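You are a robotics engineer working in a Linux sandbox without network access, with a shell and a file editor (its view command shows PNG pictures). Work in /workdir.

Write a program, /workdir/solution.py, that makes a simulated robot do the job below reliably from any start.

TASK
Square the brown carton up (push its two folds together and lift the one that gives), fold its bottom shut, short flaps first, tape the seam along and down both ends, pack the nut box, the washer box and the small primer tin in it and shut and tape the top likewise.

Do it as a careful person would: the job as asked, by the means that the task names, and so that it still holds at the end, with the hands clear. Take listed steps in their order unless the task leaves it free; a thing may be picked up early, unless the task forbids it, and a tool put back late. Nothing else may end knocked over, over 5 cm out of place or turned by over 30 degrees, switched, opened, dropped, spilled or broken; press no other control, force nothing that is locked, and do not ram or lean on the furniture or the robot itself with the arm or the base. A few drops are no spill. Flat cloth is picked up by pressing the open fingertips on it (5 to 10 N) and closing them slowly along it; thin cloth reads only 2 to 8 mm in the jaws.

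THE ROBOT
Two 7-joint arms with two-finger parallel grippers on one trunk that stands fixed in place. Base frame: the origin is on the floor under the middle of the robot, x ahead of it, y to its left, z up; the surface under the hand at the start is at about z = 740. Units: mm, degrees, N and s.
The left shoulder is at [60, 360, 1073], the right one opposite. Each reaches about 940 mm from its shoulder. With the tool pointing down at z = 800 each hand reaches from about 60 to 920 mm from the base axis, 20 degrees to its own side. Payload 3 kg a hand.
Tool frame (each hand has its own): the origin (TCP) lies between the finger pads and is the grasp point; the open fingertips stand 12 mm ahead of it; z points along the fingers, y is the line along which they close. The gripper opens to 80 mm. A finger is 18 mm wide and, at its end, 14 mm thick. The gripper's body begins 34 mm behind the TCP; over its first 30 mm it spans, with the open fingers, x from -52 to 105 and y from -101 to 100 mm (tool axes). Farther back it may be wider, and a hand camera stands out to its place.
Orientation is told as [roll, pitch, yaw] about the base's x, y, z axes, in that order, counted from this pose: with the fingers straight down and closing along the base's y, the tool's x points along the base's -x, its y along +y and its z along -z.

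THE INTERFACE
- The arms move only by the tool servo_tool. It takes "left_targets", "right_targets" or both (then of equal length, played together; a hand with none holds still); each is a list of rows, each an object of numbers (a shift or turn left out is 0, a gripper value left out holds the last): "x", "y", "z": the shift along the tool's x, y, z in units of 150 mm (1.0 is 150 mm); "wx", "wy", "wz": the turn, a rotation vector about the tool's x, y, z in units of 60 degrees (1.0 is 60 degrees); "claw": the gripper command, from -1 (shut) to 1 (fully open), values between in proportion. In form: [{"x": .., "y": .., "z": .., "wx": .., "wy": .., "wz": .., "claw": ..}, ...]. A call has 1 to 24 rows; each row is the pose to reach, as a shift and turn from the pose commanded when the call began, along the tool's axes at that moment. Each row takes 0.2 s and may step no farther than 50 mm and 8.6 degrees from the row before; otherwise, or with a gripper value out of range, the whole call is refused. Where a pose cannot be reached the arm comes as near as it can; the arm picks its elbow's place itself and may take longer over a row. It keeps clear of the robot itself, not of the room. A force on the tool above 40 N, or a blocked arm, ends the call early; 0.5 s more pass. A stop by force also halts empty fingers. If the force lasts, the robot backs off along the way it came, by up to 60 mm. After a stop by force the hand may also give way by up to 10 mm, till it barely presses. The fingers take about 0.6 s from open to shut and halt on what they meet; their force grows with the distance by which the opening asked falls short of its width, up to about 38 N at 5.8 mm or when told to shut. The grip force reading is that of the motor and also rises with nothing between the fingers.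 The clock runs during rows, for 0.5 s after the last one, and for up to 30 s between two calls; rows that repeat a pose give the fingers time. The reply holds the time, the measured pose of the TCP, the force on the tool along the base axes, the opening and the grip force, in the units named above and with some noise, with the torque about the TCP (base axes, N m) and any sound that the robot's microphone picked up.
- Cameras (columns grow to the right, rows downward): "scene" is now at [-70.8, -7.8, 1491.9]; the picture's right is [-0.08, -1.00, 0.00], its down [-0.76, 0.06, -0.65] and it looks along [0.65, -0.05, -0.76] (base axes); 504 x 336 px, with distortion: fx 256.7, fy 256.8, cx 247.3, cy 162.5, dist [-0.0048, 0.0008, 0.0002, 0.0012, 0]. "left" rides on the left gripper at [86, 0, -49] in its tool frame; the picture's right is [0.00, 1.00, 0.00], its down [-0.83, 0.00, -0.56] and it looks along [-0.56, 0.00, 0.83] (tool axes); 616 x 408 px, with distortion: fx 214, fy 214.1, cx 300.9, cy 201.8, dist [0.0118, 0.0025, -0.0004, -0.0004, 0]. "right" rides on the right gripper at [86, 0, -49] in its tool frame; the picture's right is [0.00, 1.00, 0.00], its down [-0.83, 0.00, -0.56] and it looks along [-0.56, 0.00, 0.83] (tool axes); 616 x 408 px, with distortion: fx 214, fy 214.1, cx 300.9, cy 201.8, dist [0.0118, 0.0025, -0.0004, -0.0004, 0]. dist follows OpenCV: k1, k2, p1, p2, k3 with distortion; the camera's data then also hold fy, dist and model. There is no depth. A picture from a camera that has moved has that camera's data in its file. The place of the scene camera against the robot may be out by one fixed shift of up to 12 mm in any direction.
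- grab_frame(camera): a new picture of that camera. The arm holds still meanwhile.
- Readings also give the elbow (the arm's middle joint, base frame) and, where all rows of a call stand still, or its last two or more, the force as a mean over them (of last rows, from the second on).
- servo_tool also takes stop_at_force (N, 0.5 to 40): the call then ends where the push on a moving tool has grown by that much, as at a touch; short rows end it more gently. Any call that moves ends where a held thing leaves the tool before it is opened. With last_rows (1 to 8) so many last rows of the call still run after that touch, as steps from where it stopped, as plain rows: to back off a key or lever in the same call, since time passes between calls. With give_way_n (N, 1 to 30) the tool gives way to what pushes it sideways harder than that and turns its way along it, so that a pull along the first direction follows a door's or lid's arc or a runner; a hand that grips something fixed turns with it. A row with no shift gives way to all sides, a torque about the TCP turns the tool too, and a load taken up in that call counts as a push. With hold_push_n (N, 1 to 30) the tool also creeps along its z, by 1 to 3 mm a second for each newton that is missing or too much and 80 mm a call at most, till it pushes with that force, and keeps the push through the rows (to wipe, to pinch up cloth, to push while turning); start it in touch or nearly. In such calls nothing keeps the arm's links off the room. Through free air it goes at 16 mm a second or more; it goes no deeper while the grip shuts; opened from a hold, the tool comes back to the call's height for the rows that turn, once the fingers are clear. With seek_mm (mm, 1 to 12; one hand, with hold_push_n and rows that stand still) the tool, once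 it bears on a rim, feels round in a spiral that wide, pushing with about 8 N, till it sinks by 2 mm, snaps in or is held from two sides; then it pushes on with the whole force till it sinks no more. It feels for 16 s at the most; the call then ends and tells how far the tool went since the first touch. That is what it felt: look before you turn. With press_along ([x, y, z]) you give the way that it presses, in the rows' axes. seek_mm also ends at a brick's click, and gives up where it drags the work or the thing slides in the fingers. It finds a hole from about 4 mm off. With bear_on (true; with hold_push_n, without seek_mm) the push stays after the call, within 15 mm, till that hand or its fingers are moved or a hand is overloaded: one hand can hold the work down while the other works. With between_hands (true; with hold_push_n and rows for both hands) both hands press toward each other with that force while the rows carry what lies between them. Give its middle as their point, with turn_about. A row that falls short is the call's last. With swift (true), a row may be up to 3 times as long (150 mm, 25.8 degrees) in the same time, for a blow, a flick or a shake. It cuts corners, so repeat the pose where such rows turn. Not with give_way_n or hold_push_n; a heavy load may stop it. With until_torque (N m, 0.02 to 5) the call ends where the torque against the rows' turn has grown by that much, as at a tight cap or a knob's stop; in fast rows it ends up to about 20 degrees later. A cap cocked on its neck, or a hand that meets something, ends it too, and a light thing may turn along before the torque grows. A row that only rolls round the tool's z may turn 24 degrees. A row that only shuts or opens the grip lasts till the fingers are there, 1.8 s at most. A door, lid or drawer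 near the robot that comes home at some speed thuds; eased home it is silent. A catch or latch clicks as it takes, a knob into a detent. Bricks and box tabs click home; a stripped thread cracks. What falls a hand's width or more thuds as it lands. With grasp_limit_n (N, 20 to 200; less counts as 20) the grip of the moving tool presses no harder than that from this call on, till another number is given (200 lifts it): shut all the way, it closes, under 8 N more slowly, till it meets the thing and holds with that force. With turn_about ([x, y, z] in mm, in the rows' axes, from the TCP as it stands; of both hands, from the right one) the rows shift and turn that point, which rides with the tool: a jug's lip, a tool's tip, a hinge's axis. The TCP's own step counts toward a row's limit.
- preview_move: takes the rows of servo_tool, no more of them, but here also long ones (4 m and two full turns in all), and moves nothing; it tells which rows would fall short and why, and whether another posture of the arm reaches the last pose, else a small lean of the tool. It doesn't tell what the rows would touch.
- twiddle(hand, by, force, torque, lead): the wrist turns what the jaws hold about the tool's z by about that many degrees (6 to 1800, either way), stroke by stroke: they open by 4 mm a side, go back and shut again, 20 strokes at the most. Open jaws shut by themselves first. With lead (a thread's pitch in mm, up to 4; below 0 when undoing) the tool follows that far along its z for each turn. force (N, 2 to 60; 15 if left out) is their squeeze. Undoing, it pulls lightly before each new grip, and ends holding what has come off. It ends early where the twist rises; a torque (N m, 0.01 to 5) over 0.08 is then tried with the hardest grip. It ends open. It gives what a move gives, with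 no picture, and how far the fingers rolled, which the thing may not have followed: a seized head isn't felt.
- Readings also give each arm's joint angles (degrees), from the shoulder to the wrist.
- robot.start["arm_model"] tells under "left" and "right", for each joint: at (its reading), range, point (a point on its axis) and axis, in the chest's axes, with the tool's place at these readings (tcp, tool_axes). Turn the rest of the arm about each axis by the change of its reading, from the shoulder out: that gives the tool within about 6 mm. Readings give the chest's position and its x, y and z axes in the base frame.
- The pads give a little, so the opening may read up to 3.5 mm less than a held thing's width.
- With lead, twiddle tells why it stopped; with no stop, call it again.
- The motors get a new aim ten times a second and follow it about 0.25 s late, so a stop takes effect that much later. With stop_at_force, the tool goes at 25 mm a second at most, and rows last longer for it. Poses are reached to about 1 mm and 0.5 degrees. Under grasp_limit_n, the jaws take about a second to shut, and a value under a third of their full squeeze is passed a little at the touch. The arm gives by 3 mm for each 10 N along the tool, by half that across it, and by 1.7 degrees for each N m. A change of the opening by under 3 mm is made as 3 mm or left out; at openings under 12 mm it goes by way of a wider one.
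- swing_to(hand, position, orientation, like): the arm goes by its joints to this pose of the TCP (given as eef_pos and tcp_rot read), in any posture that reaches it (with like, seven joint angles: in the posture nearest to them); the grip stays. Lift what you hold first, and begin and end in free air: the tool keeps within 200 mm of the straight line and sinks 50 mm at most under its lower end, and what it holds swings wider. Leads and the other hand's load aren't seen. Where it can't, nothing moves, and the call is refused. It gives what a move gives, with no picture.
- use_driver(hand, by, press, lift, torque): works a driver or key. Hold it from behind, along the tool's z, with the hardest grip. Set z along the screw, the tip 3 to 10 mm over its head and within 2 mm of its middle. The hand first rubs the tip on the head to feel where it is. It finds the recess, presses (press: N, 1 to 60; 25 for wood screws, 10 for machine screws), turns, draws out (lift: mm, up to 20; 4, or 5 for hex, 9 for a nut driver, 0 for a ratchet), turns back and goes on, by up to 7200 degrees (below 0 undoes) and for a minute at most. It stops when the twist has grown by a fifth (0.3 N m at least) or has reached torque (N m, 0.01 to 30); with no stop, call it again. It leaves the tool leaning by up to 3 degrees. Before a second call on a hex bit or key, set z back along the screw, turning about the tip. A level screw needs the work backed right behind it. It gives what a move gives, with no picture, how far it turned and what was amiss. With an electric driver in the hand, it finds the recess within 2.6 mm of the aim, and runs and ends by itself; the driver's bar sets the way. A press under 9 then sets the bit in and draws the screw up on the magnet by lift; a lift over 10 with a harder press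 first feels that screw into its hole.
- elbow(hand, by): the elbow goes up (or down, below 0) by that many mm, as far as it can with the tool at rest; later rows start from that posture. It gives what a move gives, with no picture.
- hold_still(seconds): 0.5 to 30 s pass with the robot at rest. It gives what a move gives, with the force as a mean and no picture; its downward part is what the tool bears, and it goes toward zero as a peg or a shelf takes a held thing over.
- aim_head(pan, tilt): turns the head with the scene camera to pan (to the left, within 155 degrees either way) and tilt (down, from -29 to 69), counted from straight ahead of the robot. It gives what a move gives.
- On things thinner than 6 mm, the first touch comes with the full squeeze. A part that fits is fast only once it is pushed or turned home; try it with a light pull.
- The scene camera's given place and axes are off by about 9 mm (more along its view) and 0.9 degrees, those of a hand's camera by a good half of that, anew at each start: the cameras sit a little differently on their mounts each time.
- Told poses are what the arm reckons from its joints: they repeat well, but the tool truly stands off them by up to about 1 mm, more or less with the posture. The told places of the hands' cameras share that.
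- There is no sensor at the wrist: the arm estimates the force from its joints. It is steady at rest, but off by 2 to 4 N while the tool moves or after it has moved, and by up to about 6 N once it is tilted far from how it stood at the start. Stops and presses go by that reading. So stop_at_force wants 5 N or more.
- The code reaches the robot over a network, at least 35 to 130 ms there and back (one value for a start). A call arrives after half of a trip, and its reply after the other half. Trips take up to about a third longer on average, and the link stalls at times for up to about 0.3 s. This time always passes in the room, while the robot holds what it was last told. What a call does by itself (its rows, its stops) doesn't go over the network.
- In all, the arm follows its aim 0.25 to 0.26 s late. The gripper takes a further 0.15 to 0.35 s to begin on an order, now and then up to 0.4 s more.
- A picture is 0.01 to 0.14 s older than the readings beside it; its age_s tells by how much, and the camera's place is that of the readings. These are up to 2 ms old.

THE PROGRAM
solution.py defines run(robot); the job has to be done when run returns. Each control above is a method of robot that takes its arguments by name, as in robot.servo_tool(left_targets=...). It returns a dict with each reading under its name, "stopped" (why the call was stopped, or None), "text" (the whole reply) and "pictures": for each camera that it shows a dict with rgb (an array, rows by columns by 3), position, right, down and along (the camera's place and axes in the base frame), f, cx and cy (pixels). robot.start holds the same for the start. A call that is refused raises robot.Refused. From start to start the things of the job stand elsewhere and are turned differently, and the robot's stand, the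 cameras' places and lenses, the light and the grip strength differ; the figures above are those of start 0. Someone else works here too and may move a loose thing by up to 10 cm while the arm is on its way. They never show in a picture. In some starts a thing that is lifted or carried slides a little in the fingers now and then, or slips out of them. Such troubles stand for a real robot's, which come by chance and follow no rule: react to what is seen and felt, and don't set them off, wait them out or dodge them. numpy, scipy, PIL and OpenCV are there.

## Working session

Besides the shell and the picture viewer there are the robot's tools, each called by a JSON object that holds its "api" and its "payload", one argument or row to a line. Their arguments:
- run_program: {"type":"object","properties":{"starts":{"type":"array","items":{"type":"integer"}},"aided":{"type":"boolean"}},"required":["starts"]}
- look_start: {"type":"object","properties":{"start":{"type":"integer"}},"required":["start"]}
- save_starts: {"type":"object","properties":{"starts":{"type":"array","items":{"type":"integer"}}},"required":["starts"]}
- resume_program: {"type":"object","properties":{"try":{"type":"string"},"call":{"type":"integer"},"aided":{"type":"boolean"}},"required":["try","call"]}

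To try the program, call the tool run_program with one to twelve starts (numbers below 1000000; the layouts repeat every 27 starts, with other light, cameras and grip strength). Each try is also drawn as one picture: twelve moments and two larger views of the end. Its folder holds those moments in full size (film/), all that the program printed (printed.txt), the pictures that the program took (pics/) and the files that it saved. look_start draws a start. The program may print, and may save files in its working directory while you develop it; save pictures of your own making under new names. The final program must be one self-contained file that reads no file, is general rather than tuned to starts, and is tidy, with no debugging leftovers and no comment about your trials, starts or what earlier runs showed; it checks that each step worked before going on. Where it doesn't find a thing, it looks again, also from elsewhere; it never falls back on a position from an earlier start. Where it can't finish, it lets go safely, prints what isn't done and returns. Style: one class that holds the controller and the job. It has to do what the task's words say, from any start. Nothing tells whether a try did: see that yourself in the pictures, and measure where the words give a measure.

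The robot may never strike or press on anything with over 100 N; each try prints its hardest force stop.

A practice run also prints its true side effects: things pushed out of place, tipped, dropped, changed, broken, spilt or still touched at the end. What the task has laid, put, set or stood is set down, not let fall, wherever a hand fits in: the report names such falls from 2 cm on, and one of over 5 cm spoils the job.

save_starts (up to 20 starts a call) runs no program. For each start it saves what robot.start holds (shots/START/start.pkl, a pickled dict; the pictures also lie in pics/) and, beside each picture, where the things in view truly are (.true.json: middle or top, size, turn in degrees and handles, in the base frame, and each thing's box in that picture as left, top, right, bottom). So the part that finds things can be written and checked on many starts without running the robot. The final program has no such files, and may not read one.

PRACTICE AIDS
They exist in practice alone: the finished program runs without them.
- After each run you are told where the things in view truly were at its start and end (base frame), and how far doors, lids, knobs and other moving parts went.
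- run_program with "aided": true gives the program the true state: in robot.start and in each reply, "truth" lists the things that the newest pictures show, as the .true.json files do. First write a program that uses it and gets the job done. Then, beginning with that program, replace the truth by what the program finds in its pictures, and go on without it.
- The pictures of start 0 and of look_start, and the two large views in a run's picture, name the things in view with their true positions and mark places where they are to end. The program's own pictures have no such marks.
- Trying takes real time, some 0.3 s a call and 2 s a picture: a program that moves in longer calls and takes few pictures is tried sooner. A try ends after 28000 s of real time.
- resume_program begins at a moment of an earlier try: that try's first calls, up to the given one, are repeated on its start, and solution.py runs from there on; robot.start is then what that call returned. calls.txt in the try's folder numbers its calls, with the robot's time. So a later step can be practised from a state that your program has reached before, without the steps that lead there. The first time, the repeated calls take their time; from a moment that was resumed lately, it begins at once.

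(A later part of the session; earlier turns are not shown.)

```bash
cd /workdir; cat src/d_job.py
```

```text
    # ------------------------------------------------------------------ squaring up

    def axes(self, spot=None):
        """The middle of the carton's walls and its axes u and d, now or at another spot."""
        x, y, yaw = (self.carton if spot is None else spot)[:3]
        return np.array([x, y, TABLE + MIDDLE[self.stance]]), rot(Z, yaw) @ X, rot(Z, yaw) @ Y

    def follow(self, poses, settings, **options):
        """Move both hands through poses(side, *setting), for one setting after the other."""
        self.move({hand: [poses(side, *setting) for setting in settings]
                   for hand, side in SIDES.items()}, **options)

    def approach(self, poses, setting, opening):
        self.travel({hand: poses(side, *setting) for hand, side in SIDES.items()}, opening)

    @staticmethod
    def tip_on(point, normal, tool):
        """The pose in which the foremost edge of the fingertips touches a surface."""
        edge = np.clip(-(normal @ tool) / 0.12, -1, 1)
        return point - tool @ (9 * edge[0], 14 * edge[1], TIP), tool

    @staticmethod
    def tips_on_wall(point, inward, camera_side, lean):
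        """The pose in which both fingertips bear on a wall with their rubber."""
        place = point - inward * (11 * cos(lean) + 9 * abs(sin(lean))) + camera_side * 11 * sin(lean)
        return place, frame(inward, camera_side) @ rot(Y, -lean)

    def fold_pose(self, side, angle, squeeze=None, lift=0.0, spot=None):
        """A hand at its fold of the lying carton, when that is opened to `angle`."""
        middle, u, d = self.axes(spot)
        floor = middle - HALF_WIDE * Z + np.interp(angle, [20, 60], [0, 50]) * u
        wall = cos(angle) * u + sin(angle) * Z
        if squeeze is None:
            squeeze = np.interp(angle, [7, 15, 35], [11, 5, 0])
        if side < 0:
            tool = rot(d, np.interp(angle, [10, 50, 75, 115], [11, 5, 1.5, -2])) @ frame(-Z, -d)
            radius = 2 * HALF_WIDE - np.interp(angle, [15, 35, 80, 92, 110, 130], [0, 3, 3, 4, 4, 1])
            point = (floor + (HALF_LONG - squeeze) * u + radius * wall
                     + (lift - np.interp(angle, [2, 20], [1.2, 0])) * Z)
            return point - tool @ (0, -40, TIP), tool
        tool = rot(d, -8) @ frame(-Z, -u)
        if angle > 60:
            point = floor - HALF_LONG * u + 70 * wall + BOARD * np.cross(wall, d)
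            return point - tool @ (-52, 0, -44), tool
        point = (floor + (squeeze - HALF_LONG - 2.5 * sin(angle)) * u
                 + (lift + np.interp(angle, [10, 20], [-1.5, 0.5])) * Z)
        return point - tool @ (-9, 0, TIP), tool

    def slide_flat(self):
        """Drag the flat carton under the fingertips to where there is room to open it."""
        origin = np.zeros(3)
        goal = self.best_spot(
            (-92, -88, -84), [(-120, -115), (290, -115)],
            [((-135, -140), (290, 145)), ((290, -110), (350, 55))],
            [("left", self.fold_pose(1, 60, spot=origin)),
             ("left", self.standing_pose(1, origin, 90, 0)),
             ("right", self.standing_pose(-1, (70, 0, 0), 90, 30))])
        start = self.carton[:3].copy()
        if np.all(np.abs(goal - start) < (15, 12, 4)):
            return

        def pressing(side, share, height):
            middle, u, d = self.axes(start + share * (goal - start))
            point = middle + (85 - 150 * side) * u - (35 + 55 * side) * d
            point[2] = TABLE + 2 * BOARD + TIP + height
            return point, frame(-Z, -side * u)

        self.approach(pressing, (0, 70), 60)
        self.confirm_carton()
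        self.follow(pressing, [(0, 15)], step=20)
        self.follow(pressing, [(0, -2.5)], step=5)
        self.follow(pressing, [(share, -2.5) for share in np.linspace(0, 1, 10)], step=12)
        self.carton[:3] = goal
        self.follow(pressing, [(1, 50)], step=20)
        self.inspect()
        self.expect(np.all(np.abs(goal - self.carton[:3]) < (20, 16, 5)), "the carton did not follow")

    def square_up(self):
        """Push the folds together, lift the right one and crease the tube past square."""
        start, spot = np.clip(self.carton[RACK], 2, 60), self.carton[:3].copy()
        start = 2 if start < 7 else start
        u = self.axes()[1]
        spot[:2] -= np.interp(start, [20, 60], [0, 50]) * u[:2]

        def at_fold(side, angle, squeeze=None, lift=0.0):
            return self.fold_pose(side, angle, squeeze, lift, spot)

        self.approach(at_fold, (start, -8, 75), 80)
        self.confirm_carton()
        self.grip("left", 50)
        self.follow(at_fold, [(start, -8, 20)], step=20)
        self.follow(at_fold, [(start, -8), (start,)], step=5)
        self.follow(at_fold, [(angle,) for angle in np.arange(start, 93, 3)], step=12)
        self.carton[:2], self.carton[RACK] = spot[:2] + 65 * u[:2], 77
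        place, tool = self.aim["left"]
        self.move({"left": [(place - back * u + up * Z, tool)
                            for back, up in ((10, 0), (20, 50), (220, 150))]})
        self.move({"right": [at_fold(-1, angle) for angle in np.linspace(92, 128, 15)]})
        way = []
        for angle in np.linspace(128, 85, 15):
            place, tool = at_fold(-1, angle)
            ease = np.interp(angle, [85, 110, 130], [15, 7, 0])
            way.append((place + ease * (cos(angle) * u + sin(angle) * Z), tool))
        self.move({"right": way + [(way[-1][0] + 60 * Z, way[-1][1])]})
        self.inspect()
        self.expect(58 < self.carton[RACK] < 110, "the carton did not stay open")

    def standing_pose(self, side, spot, pitch, gap, lift=0.0):
        """A hand at an end wall of the tube, tipped by `pitch` from lying toward standing."""
        turn = rot(Z, spot[2]) @ rot(X, -pitch)
        height = TABLE + MIDDLE["lying"] * cos(pitch) + (MIDDLE["bottom up"] + 1) * sin(pitch)
        place, tool = self.tips_on_wall(np.array([-side * (END + gap), 0, 18]), side * X,
                                        cos(40) * Z - sin(40) * Y, 15)
        return np.array([spot[0], spot[1], height + lift]) + turn @ place, turn @ tool

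    def stand_bottom_up(self):
        """Clamp the tube between both hands and stand it on its top flaps."""
        spot = self.carton[:3].copy()
        overhang = 2 * HALF_WIDE * cos(self.carton[RACK])

        def beside(side, lift):
            return self.standing_pose(side, spot, 0, 20 + max(0, -side * overhang), lift)

        def clamping(side, pitch, gap, lift):
            return self.standing_pose(side, spot, pitch, gap, lift)

        self.approach(beside, (110,), 60)
        self.follow(beside, [(0,)], step=25)
        self.follow(clamping, [(0, -5.5, 0)], step=8)
        self.follow(clamping, [(pitch, -5.5, 12) for pitch in np.linspace(0, 90, 16)], step=25)
        self.stance, self.carton[RACK] = "bottom up", 88
        self.follow(clamping, [(90, -5.5, 0), (90, 15, 0)], step=5)
        self.follow(clamping, [(90, 30, 10)])
        self.inspect()

    # ------------------------------------------------------------------ flaps

    def turn_carton(self, goal):
        """Lead the carton to another spot by its upright front flap."""
        start = self.carton[:3].copy()

        def at_flap(share, lift=0.0):
            middle, u, d = self.axes(start + share * (goal - start))
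            return middle - (HALF_WIDE + 2) * d + (LONG_HINGE + 72 + lift) * Z, frame(-Z, u)

        if np.all(np.abs(goal - start) < (8, 8, 3)):
            return
        aside = np.array([min(start[0], goal[0]), max(start[1], goal[1]) + 250, TABLE + 380])
        self.travel({"left": (aside, self.aim["left"][1]), "right": at_flap(0, 55)}, 60)
        self.move({"right": [at_flap(0)]}, step=15)
        self.expect(0.8 < self.grip("right", 0) < 8, "the front flap is not in the fingers")
        self.move({"right": [at_flap(share) for share in np.linspace(0, 1, 16)]}, step=20)
        self.carton[:3] = goal
        self.grip("right", 50)
        self.shift("right", 55 * Z)
        self.inspect()
        self.expect(np.all(np.abs(goal - self.carton[:3]) < (15, 15, 6)), "the carton did not turn")

    def fold_short_flaps(self):
        """Push both short flaps in, well past level, so that they stay low when let go."""
        middle, u, d = self.axes()

        def pushing(side, angle, back=0.0, lift=0.0):
            out = -side * u
            lean = np.interp(angle, [0, 20, 50, 70, 95, 125], [0, 10, 28, 38, 38, 32])
            radius = np.interp(angle, [40, 60, 90, 125], [72, 58, 50, 42])
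            along, normal = cos(angle) * Z - sin(angle) * out, cos(angle) * out + sin(angle) * Z
            hinge = middle + 26 * d + (HALF_LONG + back) * out + (SHORT_HINGE + lift) * Z
            return self.tip_on(hinge + radius * along + BOARD * normal, normal,
                               rot(d, -side * lean) @ frame(-Z, -d))

        self.approach(pushing, (0, 25, 50), 0)
        self.follow(pushing, [(0, 25), (0, 8)], step=20)
        self.follow(pushing, [(angle,) for angle in np.linspace(0, 128, 24)])
        self.carton[SHORT_FLAPS] = 61
        self.follow(pushing, [(100,), (85,), (70, 4, 10), (60, 8, 40), (60, 20, 110)])
        self.inspect()
        self.expect(self.carton[SHORT_FLAPS].min() > 48, "a short flap did not stay folded")

    def fold_long_flaps(self):
        """Crease both long flaps over the short ones, which the right hand first holds down."""
        middle, u, d = self.axes()
        start = self.carton[BACK] if self.carton[BACK] > 8 else 0

        def holding_back_flap(angle, back=0.0, lift=0.0):
            turn = rot(u, angle)
            hinge = middle + HALF_WIDE * d + (LONG_HINGE + lift) * Z
            return (hinge + turn @ (-(106 + back) * u + BOARD / 2 * d + 72 * Z),
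                    turn @ frame(sin(68) * u - cos(68) * Z, Z))

        def on_short_flaps(height):
            return self.tip_on(middle + (SHORT_HINGE + BOARD + height) * Z, Z,
                               rot(u, 26) @ frame(-Z, d))

        def on_front_flap(angle, back=0.0, lift=0.0):
            radius = np.interp(angle, [0, 30, 55], [80, 62, 56])
            along, normal = cos(angle) * Z + sin(angle) * d, sin(angle) * Z - cos(angle) * d
            hinge = middle + 15 * u - (HALF_WIDE + back) * d + (LONG_HINGE + lift) * Z
            return self.tip_on(hinge + radius * along + BOARD * normal, normal,
                               rot(u, 48) @ frame(-Z, d))

        self.travel({"left": holding_back_flap(start, 60, 40), "right": on_short_flaps(150)}, 80)
        self.move({"left": [holding_back_flap(start, 50), holding_back_flap(start)]}, 20, 36)
        self.expect(0.8 < self.grip("left", 0) < 8, "the back flap is not in the fingers")
        if start < 20:
            self.move({"right": [on_short_flaps(55)]})
            self.move({"right": [on_short_flaps(-4)]}, step=8)
        self.move({"left": [holding_back_flap(angle) for angle in np.linspace(start, 45, 14)]})
        self.carton[4:] = 46, 87, 35, 87
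        self.move({"right": [on_short_flaps(130), on_front_flap(0, 50, 90), on_front_flap(0, 30),
                             on_front_flap(0, 8)]}, opening=60)
        self.move({"right": [on_front_flap(angle) for angle in np.linspace(0, 95, 20)]})
        self.move({"left": [holding_back_flap(angle) for angle in np.linspace(45, 70, 6)]})
        self.move({"right": [on_front_flap(*setting) for setting in
                             ((75, 0, 3), (60, 0, 6), (45, 10, 10), (45, 60, 80))]})
        self.move({"left": [holding_back_flap(angle) for angle in np.linspace(70, 35, 6)]})
        self.grip("left", 36)
        self.move({"left": [holding_back_flap(35, 50), holding_back_flap(20, 60, 80)]})
        self.inspect()
        self.expect(self.carton[[FRONT, BACK]].min() > 26, "a long flap did not stay folded")

    def on_seam(self, height, aside=0.0, spot=None):
        """The left hand with a finger on each long flap, at the near end of the seam."""
        middle, u, d = self.axes(spot)
        return self.tip_on(middle - 98 * u + aside * d + (LID + height) * Z, Z,
                           rot(d, -8) @ frame(-Z, -u))

    def on_back_flap(self, height, spot=None):
        """The left hand on the back flap, leaning out of the gun's way."""
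        middle, u, d = self.axes(spot)
        return self.tip_on(middle + 50 * u + 62 * d + (LID + height) * Z, Z,
                           rot(u, -35) @ frame(-Z, d))

    def turn_for_taping(self):
        """Point the seam at the robot, where the gun can run all along it."""
        origin, in_hand = np.zeros(3), (-DOWN @ GUN_GRIP, DOWN)
        poses = [("left", self.on_seam(95, spot=origin)), ("left", self.on_back_flap(40, origin))]
        for stroke in ((END + 28, -TAB, 92), (-END - 12, -TAB, 15), (-END - 12, 0, 20)):
            poses.append(("right", self.tool_for(self.gun_pose(*stroke, origin), in_hand)))
        self.turn_carton(self.best_spot(
            range(-4, 21, 4), [(-100, -85), (-100, 85)],
            [((-125, -125), (125, 125)), ((-60, -180), (30, 180)), ((125, -110), (200, 30))], poses))

    # ------------------------------------------------------------------ carrying

    @staticmethod
    def tool_for(pose, in_hand):
        """The tool's pose that brings a held thing to this pose."""
        tool = pose[1] @ in_hand[1].T
        return pose[0] - tool @ in_hand[0], tool

    def grasps(self, name, for_packing):
        """Ways to take a thing as it lies, as (awkwardness, pose) pairs."""
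        pose, (length, _, height) = self.things[name], self.sizes[name]
        if name == GUN:
            return [(0, (placed(pose, GUN_GRIP), pose[1] @ DOWN))]
        found = []
        leans = [(0, 0)] if for_packing else product((0, 10, 20, 30), (0, -10, 10))
        for heading, (lean, tilt) in product(range(0, 360, 15 if name == TIN else 180), leans):
            x = rot(Z, heading) @ pose[1][:, 0]
            ahead = 0 if name == TIN else min(53.5 - length / 2, 16) if for_packing else -lean / 2
            place = pose[0] + ahead * x + (height - (4.5 if for_packing else 7)) * Z
            found.append((lean + 2.5 * abs(tilt) - 2 * x[1],
                          (place, frame(-Z, x) @ rot(X, tilt) @ rot(Y, lean))))
        return found

    def choose_grasp(self, name, hands, for_packing=False):
        """The least awkward (hand, pose, opening) that is in reach and touches nothing else."""
        heights, found = self.relief(7, name), []
        for opening in (min(80, self.sizes[name][1] + 24), self.sizes[name][1] + 12):
            opening = 45 if name == GUN else opening
            body = self.hand_points(opening)
            for (cost, pose), hand in product(self.grasps(name, for_packing), hands):
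                points = placed(pose, body)
                span = self.span(hand, pose[0], pose[1][:, 2])
                if span < SPAN[1] and np.all(points[:, 2] > heights[cells(points)] + 3):
                    found.append((cost + max(0, span - 680) - opening, hand, pose, opening))
        for _, hand, pose, opening in sorted(found, key=lambda grasp: grasp[0]):
            joints, (low, high) = self.posture(hand, pose), np.transpose(self.arms[hand]["range"])
            if np.all((joints > low + 14) & (joints < high - 14)) and abs(joints[2]) < 30:
                return hand, pose, opening
        return None

    def pick(self, name, hands, for_packing=False):
        """Go over a thing, make sure that it still lies there, grip and lift it."""
        for _ in range(4):
            grasp = self.choose_grasp(name, hands, for_packing)
            self.expect(grasp, f"no hand can get at the {name}")
            hand, (place, tool), opening = grasp
            over = self.aim[hand][0] - place
            if np.linalg.norm(over - 70 * Z) < 12 and np.abs(self.aim[hand][1] - tool).max() < 0.15:
                break
            self.travel({hand: (place + 70 * Z, tool)}, 80)
            self.locate(name, hand)
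        else:
            raise RuntimeError(f"the {name} is not where it was seen")
        self.move({hand: [(place + 60 * Z, tool), (place + 30 * Z, tool)]}, 15, opening)
        self.move({hand: [(place, tool)]}, step=10)
        width = 22 if name == GUN else self.sizes[name][1]
        self.expect(abs(self.grip(hand, 0, 200 if name == GUN else 26) - width) < 5,
                    f"the {name} is not in the fingers")
        origin, axes = self.things.pop(name)
        self.held[hand] = name, ((origin - place) @ tool, tool.T @ axes)
        self.shift(hand, 30 * Z, step=12)
        return hand

    def lower(self, hand, pose, opening):
        """Lower the held thing to a pose, or till it touches down sooner, and let it go."""
        self.move({hand: [(pose[0] + 16 * Z, pose[1])]}, step=15)
        self.move({hand: [pose]}, step=4, stop_at_force=9)
        name, in_hand = self.held.pop(hand)
        self.grip(hand, opening)
        return name, in_hand

    def put_down(self, hand, pose):
        """Set the held thing down on the table."""
        name, in_hand = self.held[hand]
        place, tool = self.tool_for(pose, in_hand)
        self.travel({hand: (place + 40 * Z, tool)})
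        self.check_hold(hand)
        place, tool = self.tool_for(pose, self.held[hand][1])
        self.lower(hand, (place, tool), 45 if name == GUN else self.sizes[name][1] + 20)
        self.things[name] = pose
        self.shift(hand, 70 * Z, step=25)
        self.locate(name, hand)

    def free_place(self, hand):
        """A pose for the held thing on an open part of the table, handy for the left hand."""
        name, in_hand = self.held[hand]
        lying = TABLE * Z, np.eye(3)
        fingers = in_hand[1].T @ Z
        heading = in_hand[1].T @ X
        ahead = -np.degrees(np.arctan2(heading[1], heading[0]))
        x, y, yaw = self.best_spot(
            [ahead + (120 if fingers[2] < -0.999 else 20 if hand == "right" else -20)],
            [(-60, -60), (-60, 60), (60, -60), (60, 60)], [((-60, -70), (60, 70))],
            [(hand, self.tool_for(lying, in_hand)), ("left", (lying[0] - 60 * Z, DOWN))], name)
        return np.array([x, y, TABLE]), rot(Z, yaw)

    def bring_near(self, name):
        """Move a thing that the left hand cannot take from straight above to where it can."""
        if not self.choose_grasp(name, ["left"], True):
            hand = self.pick(name, list(SIDES) if self.stance == "lying" else ["left"])
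            self.put_down(hand, self.free_place(hand))

    # ------------------------------------------------------------------ taping

    def gun_pose(self, along, height, slope, spot=None):
        """The gun with its roller over the seam and its handle raised by `slope` toward -u."""
        middle, u, d = self.axes(spot)
        axes = frame(-d, cos(slope) * u - sin(slope) * Z)
        return middle + along * u + (LID + height) * Z - axes @ ROLLER, axes

    def run_gun(self):
        """Roll the tape up the far wall, along the seam and down the near wall, and cut it."""
        middle, u, d = self.axes()
        slip, radius = 0.0, ROLLER_RADIUS

        def holding(along, height, slope):
            return self.tool_for(self.gun_pose(along + slip, height, slope), self.held["right"][1])

        def roll(*strokes, step=10):
            self.move({"right": [holding(*stroke) for stroke in strokes]}, step)

        self.travel({"right": holding(END + 28, 40, 92)})
        self.check_hold("right")
        roll((END + 28, 30, 92), (END + 28, -TAB, 92), step=20)
        unloaded = self.force("right")
        for press in (7, 10, 13, 16, 19):
            roll((END + radius - press, -TAB, 92), step=5)
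            if "rip" in self.heard:
                break
        self.expect("rip" in self.heard, "the tape did not take on the far wall")
        roller = placed(self.pose("right"), placed(self.held["right"][1], ROLLER))
        slip = (roller - middle) @ u - END - radius
        roll((END + 3, -TAB, 92), (END + 3, -3, 92), (END + 3, 6, 92), (END, 11, 92),
             (END - 12, 10.5, 92))
        for along in (END - 20, END - 30, 50):
            name, (origin, axes) = self.held["right"]
            excess = self.force("right")[2] - unloaded[2] - 8
            self.held["right"] = name, (origin + np.clip(excess / 7, -2, 3) * axes[:, 0], axes)
            roll((along, 10.3, 92))

        place, tool = self.aim["left"]
        self.move({"left": [(place + 40 * Z - 20 * u, tool), (place + 50 * Z + 160 * d, tool)]})
        self.travel({"left": self.on_back_flap(40)}, 76)
        self.move({"left": [self.on_back_flap(-7)]}, step=8)

        roll((-40, 10, 65), (-80, 8.5, 45), (-110, 7, 30), step=15)
        roll((-END + 2, 7.5, 25), (-END - 6, 7, 20), (-END - 10.5, 2, 20), (-END - 12, -5, 20),
             (-END - 10.5, -18, 18), step=8)
        roll((-END - 10, -38, 15), (-END - 9.5, -TAB - 3, 15), step=8)
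        for slope in (51, 57, 63):
            roll(*[(-END - 9.5, -TAB - 3, slope - less) for less in (24, 12, 0) if slope == 51 or not less],
                 step=15)
            if "snap" in self.heard:
                break
        self.expect("snap" in self.heard, "the tape was not cut")
        roll((-END - 32, -TAB, 48), step=15)
        self.shift("left", 60 * Z)

    def tape_seam(self):
        """Hold the long flaps shut with the left hand and tape them with the right."""
        if self.seam_taped():
            return
        between = FLAP * (sin(self.carton[FRONT]) - sin(self.carton[BACK])) / 2
        self.travel({"left": self.on_seam(95, between),
                     "right": (self.things[GUN][0] + 220 * Z - 60 * X, DOWN)}, 80)
        self.locate(GUN, "right")
        self.move({"left": [self.on_seam(37)]}, step=10)
        self.move({"left": [self.on_seam(22), self.on_seam(-4.5)]}, 8, 56)
        self.carton[4:] = 90
        home = self.things[GUN]
        self.pick(GUN, ["right"])
        self.gun_home = self.gun_home or home
        self.run_gun()

    def return_gun(self):
        """Put the gun back where it lay, and see that the tape holds the flaps shut."""
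        if not self.held:
            self.locate(GUN, "right")
            self.pick(GUN, ["right"])
        self.put_down("right", self.gun_home)
        self.gun_home = None
        self.inspect()
        self.expect(self.seam_taped(), "the tape does not hold the seam shut")

    # ------------------------------------------------------------------ packing

    def turn_upright(self):
        """Clamp the long walls between both hands and roll the carton onto its taped bottom."""
        start = self.carton[:3].copy()
        half_high = (MIDDLE["bottom up"] + LID) / 2 + 1
        goal = self.best_spot(
            [0], [(-115, 0)], [((-150, -90), (150, 90)), ((-110, -200), (110, 200))],
            [("left", (np.array([0, 100, TABLE + 70]), frame(-Y, Z))),
             ("left", (np.array([-60, 100, TABLE + 70]), DOWN))])

        def clamping(side, roll, gap, lift):
            x, y, yaw = start + (goal - start) * roll / 180
            turn = rot(Z, yaw) @ rot(Y, roll)
            height = TABLE + abs(cos(roll)) * half_high + sin(roll) * END + lift
            place, tool = self.tips_on_wall(
                np.array([0, side * (HALF_WIDE + BOARD + gap), 24]), -side * Y, -Z,
                np.interp(roll, [0, 90, 180], [-12, 0, 16]))
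            return np.array([x, y, height]) + turn @ place, turn @ tool

        self.approach(clamping, (0, 50, 120), 70)
        self.follow(clamping, [(0, 20, 60), (0, 12, 0)], step=25)
        self.follow(clamping, [(0, -6, 0), (0, -6, 10)], step=7)
        self.follow(clamping, [(roll, -6, 10) for roll in np.linspace(0, 180, 29)], step=25)
        self.stance, self.carton = "upright", np.r_[goal, 90, 0, 0, 0, 0]
        self.follow(clamping, [(180, -6, 0), (180, 12, 0)], step=5)
        self.follow(clamping, [(180, 18, 40), (180, 60, 160)])
        self.inspect()

    def packing_pose(self, side, across, height, spot=None):
        """The left hand in the carton, toward one long wall, with its camera toward the other."""
        middle, _, d = self.axes(spot)
        return (middle + side * across * d) * (1, 1, 0) + (TABLE + height) * Z, frame(-Z, -side * d)

    def turn_for_packing(self):
        """Bring the open carton within reach of the left hand, clear of the goods."""
        poses = [("left", self.packing_pose(side, 25, 232, np.zeros(3))) for side in (-1, 1)]
        palm = box_points([((-35, -100, 0), (35, 100, 0)), ((-50, -22, 0), (50, 22, 0))], 4)
        keep_free = [placed(self.things[name], palm * (1, 0.45 if name == TIN else 1, 1))
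                     for name in GOODS]
        self.turn_carton(self.best_spot(
            range(-82, -49, 8), [(-80, -60), (80, -60)], [((-END, -90), (END, 90))], poses,
            keep_free=keep_free))

    def pack(self, name):
        """Set the boxes end to end between the short bottom flaps, and the tin on the nut box."""
        side = 1 if name == WASHERS else -1
        middle = self.axes()[0]
        self.travel({"right": (np.array([middle[0], middle[1] - 260, TABLE + 330]),
                               frame(-Z, -Y) @ rot(Y, -20))})
        if name not in self.things:
            self.locate(name, "left")
        self.bring_near(name)
        self.pick(name, ["left"], True)
        hang = self.held["left"][1][0][2]
        rim = LID + LONG_HINGE + FLAP
        self.travel({"left": self.packing_pose(side, 21, rim + hang + 12)})
        self.check_hold("left")
        ahead, _, hang = self.held["left"][1][0] * (-1, 1, 1)
        across = 28 if name == TIN else HALF_WIDE - 2.5 - self.sizes[name][0] / 2 - ahead
        self.expect(21 < across < 36, f"the {name} has slid in the fingers")
        across = min(across, 31)
        floor = BOARD + (self.sizes[NUTS][2] if name == TIN else 0)
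        self.move({"left": [self.packing_pose(side, across - 8, rim + hang + 8),
                            self.packing_pose(side, across - 8, rim + 5),
                            self.packing_pose(side, min(across + 1, 27), rim - 30),
                            self.packing_pose(side, min(across + 1, 27), rim - 55),
                            self.packing_pose(side, across, rim - 75)]}, step=12)
        # Any lower than this, the wrist would lean on the tips of the flaps.
        lowest = rim - 152
        self.lower("left", self.packing_pose(side, across, max(floor + hang, lowest)),
                   self.sizes[name][1] + 16)
        self.move({"left": [self.packing_pose(side, 27, 120), self.packing_pose(side, 20, 230)]}, 30)
        self.expect(self.lies_inside(name), f"the {name} is not in the carton")

    # ------------------------------------------------------------------ the job

    @staticmethod
    def expect(condition, complaint):
        if not condition:
            raise RuntimeError(complaint)

    def steps(self):
        """The job as (what it achieves, method, arguments)."""
        def shutting(end):
            return [(f"fold the short {end} flaps", self.fold_short_flaps),
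                    (f"turn the {end} seam toward the robot", self.turn_for_taping),
                    (f"fold the long {end} flaps", self.fold_long_flaps),
                    (f"tape the {end}", self.tape_seam),
                    ("put the tape gun back", self.return_gun)]

        return [("find the things", self.survey),
                *[(f"bring the {name} within reach", self.bring_near, name) for name in GOODS],
                ("make room for the carton", self.slide_flat),
                ("square the carton up", self.square_up),
                ("stand the carton bottom up", self.stand_bottom_up),
                *shutting("bottom"),
                ("turn the carton upright", self.turn_upright),
                ("turn the carton toward the goods", self.turn_for_packing),
                *[(f"pack the {name}", self.pack, name) for name in GOODS],
                *shutting("top")]

    def work(self):
        for _, step, *arguments in self.steps():
            step(*arguments)


def run(robot):
    CartonPacker(robot).work()
```

```bash
cd /workdir; ls dev runs shots shots/0 shots/0/pics; cat dev/vis.py dev/lay.py dev/mk.sh dev/log.sh dev/sheet.py; cat shots/0/pics/000_scene.true.json
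```

```text
dev:
aik.py
base.py
e1.py
e10.py
e11.py
e2.py
e3.py
e4.py
e5.py
e6.py
e7.py
e8.py
e9.py
ik.py
k1.py
k2.py
k3.py
k4.py
lay.py
lib2.py
log.sh
mk.sh
p1.py
p10.py
p11.py
p12.py
p2.py
p3.py
p4.py
p5.py
p6.py
p7.py
p8.py
p9.py
sheet.py
vis.py

runs:
003_start1
004_start6
005_start6
006_start2
007_start6
008_start6
009_start6
010_start6
011_start6
012_start6
013_start6
014_start6
015_start6
016_start6
017_start6
018_start6
019_start6
020_start6
021_start6
022_start6
023_start6
024_start6
025_start6
026_start6
027_start6
028_start6
029_start6
030_start6
031_start6
032_start6
033_start7
034_start7
035_start7
036_start7
037_start7
038_start7
039_start7
040_start7
041_start7
042_start7
043_start7
044_start7
045_start7
046_start7
047_start7
048_start7
049_start7
050_start7
051_start7
052_start7

shots:
0
1
10
11
12
13
14
15
16
17
18
19
2
20
21
22
23
24
25
26
3
4
5
6
7
8
9

shots/0:
pics
start.pkl

shots/0/pics:
000_left.json
000_left.png
000_left.true.json
000_right.json
000_right.png
000_right.true.json
000_scene.json
000_scene.png
000_scene.true.json
import json, numpy as np, cv2
def load(path):
    path=path[:-4] if path.endswith('.png') else path
    c=json.load(open(path+'.json')); c['rgb']=cv2.imread(path+'.png')[:,:,::-1].copy()
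    for k in ('position','right','down','along','dist'): c[k]=np.array(c[k],float)
    return c
def project(c,P):
    P=np.asarray(P,float)-c['position']
    z=P@c['along']; z=np.where(z>1,z,np.nan); x=P@c['right']/z; y=P@c['down']/z
    k1,k2,p1,p2,k3=c['dist']; r2=x*x+y*y; s=1+k1*r2+k2*r2*r2+k3*r2**3
    xd=x*s+2*p1*x*y+p2*(r2+2*x*x); yd=y*s+p1*(r2+2*y*y)+2*p2*x*y
    return np.stack([c['f']*xd+c['cx'],c['fy']*yd+c['cy']],-1)
def ray(c,uv):
    K=np.array([[c['f'],0,c['cx']],[0,c['fy'],c['cy']],[0,0,1]])
    n=cv2.undistortPoints(np.array(uv,float).reshape(-1,1,2),K,c['dist']).reshape(-1,2)
    return n[:,:1]*c['right']+n[:,1:]*c['down']+c['along']
def rectify(c,o,u,v,ur,vr,s,grid=None):
    a=np.arange(ur[0],ur[1],1/s); b=np.arange(vr[1],vr[0],-1/s)
    P=np.asarray(o,float)+a[None,:,None]*np.asarray(u,float)+b[:,None,None]*np.asarray(v,float)
    uv=np.nan_to_num(project(c,P),nan=-10).astype(np.float32)
    im=cv2.remap(c['rgb'],uv[...,0],uv[...,1],cv2.INTER_CUBIC)
    if grid:
        ov=im.copy()
        for g in np.arange(np.ceil(ur[0]/grid)*grid,ur[1],grid):
            x=int(round((g-ur[0])*s)); cv2.line(ov,(x,0),(x,im.shape[0]),(0,255,255),1); cv2.putText(im,f'{g:.0f}',(x+2,12),0,0.4,(255,255,0))
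        for g in np.arange(np.ceil(vr[0]/grid)*grid,vr[1],grid):
            y=int(round((vr[1]-g)*s)); cv2.line(ov,(0,y),(im.shape[1],y),(0,255,255),1); cv2.putText(im,f'{g:.0f}',(2,y-2),0,0.4,(255,255,0))
        im=cv2.addWeighted(im,0.75,ov,0.25,0)
    return im
def save(p,im): cv2.imwrite(p,np.ascontiguousarray(im[:,:,::-1]) if im.ndim==3 else im)
import json,glob,pickle,numpy as np
def layout(s):
    T={}
    for f in glob.glob(f'/workdir/shots/{s}/pics/*.true.json'):
        for t in json.load(open(f))['things']: T[t['name']]=t
    if 'brown carton' not in T:
        w=T['brown carton back wall']; n=-np.array(w['axis']); u=np.array([n[1],-n[0],0])
        T['brown carton']=dict(centre=(np.array(w['pivot'])-290*u).tolist(),yaw=np.degrees(np.arctan2(u[1],u[0])))
    return T
if __name__=='__main__':
    import cv2
    W=np.full((5*300,6*330,3),255,np.uint8)
    for s in range(27):
        T=layout(s); ox,oy=(s%6)*330,(s//6)*300
        def px(p): return (int(ox+125-p[1]/4.2),int(oy+295-p[0]/4.2))
        def rect(c,yaw,a0,a1,b0,b1,col):
            u=np.array([np.cos(np.radians(yaw)),np.sin(np.radians(yaw))]); v=np.array([-u[1],u[0]])
            cv2.polylines(W,[np.array([px(np.array(c[:2])+a*u+b*v) for a,b in((a0,b0),(a1,b0),(a1,b1),(a0,b1))])],True,col,1,cv2.LINE_AA)
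        for x in range(200,1001,200): cv2.line(W,px((x,450)),px((x,-800)),(230,230,230))
        for y in range(-800,401,200): cv2.line(W,px((0,y)),px((1100,y)),(230,230,230) if y else (180,180,180))
        for k,col in (('nut box',(255,0,0)),('washer box',(0,180,200)),('small primer tin',(0,150,0)),('red tape gun',(0,0,255)),('carton leaflet',(0,0,0))):
            if k in T: t=T[k]; a,b=t['size'][:2]; rect(t['centre'],t['yaw'],-a/2,a/2,-b/2,b/2,col)
        t=T['brown carton']; rect(t['centre'],t['yaw'],-120,290,-137,137,(0,90,160))
        for y in (360,-360): cv2.circle(W,px((60,y)),6,(0,0,0))
        cv2.putText(W,str(s),(ox+5,oy+40),0,0.6,(0,0,0))
        if 'carton leaflet' in T:
            L=T['carton leaflet']; a=np.radians(L['yaw']); R=np.array([[np.cos(a),np.sin(a)],[-np.sin(a),np.cos(a)]])
            print(s,L['centre'][:2],L['yaw'],*[f"{k.split()[-2][:3]}{(R@(np.array(T[k]['centre'][:2])-L['centre'][:2])).round().astype(int).tolist()}{T[k]['yaw']-L['yaw']:.0f}" for k in ('brown carton','red tape gun','nut box','washer box','small primer tin') if k in T])
    cv2.imwrite('/workdir/pics/a.png',W)
#!/bin/bash
# builds solution.py from the given dev files and pads the printed tail
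cd /workdir
cat "$@" > solution.py
cat >> solution.py <<'EOT'

_run = run
def run(robot):
    try:
        _run(robot)
    except Fault:
        pass
    except Exception:
        import traceback; print(traceback.format_exc()[-900:])
    finally:
        print("\n" * 2500)
EOT
date
#!/bin/bash
cd /workdir; R=$(ls -d runs/* | tail -1); grep . $R/printed.txt | sed 's/[A-Z][BT]=-\?0 //g; s/ tNone//; s/BW=[0-9]* //; s/\(LW=[0-9]* \)RW=[0-9]* /\1/; s/, /,/g; s/\[ */[/g; s/  */ /g' | cut -c1-${1:-260}; echo $R $(tail -1 $R/calls.txt) $(date +%T)
import sys, os
from PIL import Image, ImageDraw
# usage: sheet.py out cols scale file...   (hand pictures are turned upright; file@l,t,r,b crops)
out, cols, sc = sys.argv[1], int(sys.argv[2]), float(sys.argv[3])
ims=[]
for f in sys.argv[4:]:
    crop=None
    if '@' in f: f,c=f.split('@'); crop=[int(a) for a in c.split(',')]
    if not os.path.exists(f): continue
    im=Image.open(f).convert('RGB')
    if im.size==(616,408): im=im.rotate(180)
    if crop: im=im.crop(crop)
    im=im.resize((int(im.width*sc),int(im.height*sc)),Image.LANCZOS)
    ImageDraw.Draw(im).text((3,3),os.path.basename(f)[:-4],fill=(255,255,0),stroke_width=1,stroke_fill=(0,0,0))
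    ims.append(im)
w=max(i.width for i in ims); h=max(i.height for i in ims)
W=Image.new('RGB',(w*cols,h*((len(ims)+cols-1)//cols)))
for i,im in enumerate(ims): W.paste(im,((i%cols)*w,(i//cols)*h))
W.save(out)
{"time_s": 0.0, "things": [{"name": "brown carton", "centre": [551.0, -152.0, 742.0], "size": [240.0, 101.0, 4.0], "yaw": -61.0, "tilt": 0, "foot_top_z": [740.0, 743.0]}, {"name": "nut box", "centre": [725.0, 138.0, 759.0], "size": [85.0, 52.0, 38.0], "yaw": -68.0, "tilt": 0, "foot_top_z": [740.0, 778.0], "box": [184, 126, 209, 146]}, {"name": "brown carton inside", "top": [512.0, -174.0, 828.0], "size": [228.0, 158.0], "yaw": -61.0}, {"name": "washer box", "centre": [551.0, 178.0, 756.0], "size": [75.0, 48.0, 32.0], "yaw": 109.0, "tilt": 0, "foot_top_z": [740.0, 772.0], "box": [171, 159, 196, 179]}, {"name": "small primer tin", "centre": [459.0, 99.0, 760.0], "size": [54.0, 54.0, 40.0], "yaw": 52.0, "tilt": 0, "foot_top_z": [740.0, 780.0], "box": [196, 178, 213, 197]}, {"name": "brown carton back bottom flap", "centre": [551.0, -346.0, 752.0], "handles": [[539.0, -397.0, 752.0]], "moves": "turns", "axis": [0.48, -0.87, 0.0], "pivot": [589.0, -325.0, 752.0], "now": 0.0, "shut_open": [90.0, 0.0], "box": [292, 143, 352, 183]}, {"name": "brown carton front bottom flap", "centre": [469.0, -198.0, 742.0], "handles": [[419.0, -180.0, 742.0]], "moves": "turns", "axis": [-0.48, 0.87, 0.0], "pivot": [506.0, -177.0, 742.0], "now": 0.0, "shut_open": [90.0, 0.0], "box": [254, 168, 320, 207]}, {"name": "brown carton left bottom flap", "centre": [455.0, -165.0, 749.0], "handles": [[438.0, -206.0, 750.0]], "moves": "turns", "axis": [0.48, -0.87, 0.03], "pivot": [493.0, -144.0, 749.0], "now": 0.0, "shut_open": [90.0, 0.0], "box": [254, 168, 305, 206]}, {"name": "brown carton back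 wall", "centre": [633.0, -301.0, 752.0], "moves": "turns", "axis": [-0.87, -0.48, 0.0], "pivot": [691.0, -406.0, 750.0], "now": 178.0, "shut_open": [90.0, 0.0], "box": [274, 128, 337, 168]}, {"name": "brown carton left top flap", "centre": [612.0, -78.0, 749.0], "handles": [[643.0, -61.0, 749.0]], "moves": "turns", "axis": [-0.48, 0.87, -0.03], "pivot": [575.0, -99.0, 749.0], "now": 0.0, "shut_open": [90.0, 0.0], "box": [228, 140, 274, 171]}, {"name": "brown carton left wall", "centre": [534.0, -121.0, 749.0], "moves": "turns", "axis": [-0.87, -0.48, 0.0], "pivot": [575.0, -196.0, 750.0], "now": 2.0, "shut_open": [90.0, 0.0], "box": [239, 151, 291, 189]}, {"name": "brown carton front top flap", "centre": [633.0, -107.0, 742.0], "handles": [[663.0, -90.0, 742.0]], "moves": "turns", "axis": [0.48, -0.87, 0.0], "pivot": [595.0, -128.0, 742.0], "now": 0.0, "shut_open": [90.0, 0.0], "box": [227, 140, 274, 168]}, {"name": "brown carton back top flap", "centre": [715.0, -255.0, 752.0], "handles": [[745.0, -238.0, 752.0]], "moves": "turns", "axis": [-0.48, 0.87, 0.0], "pivot": [677.0, -276.0, 752.0], "now": 0.0, "shut_open": [90.0, 0.0], "box": [263, 118, 319, 151]}]}
```

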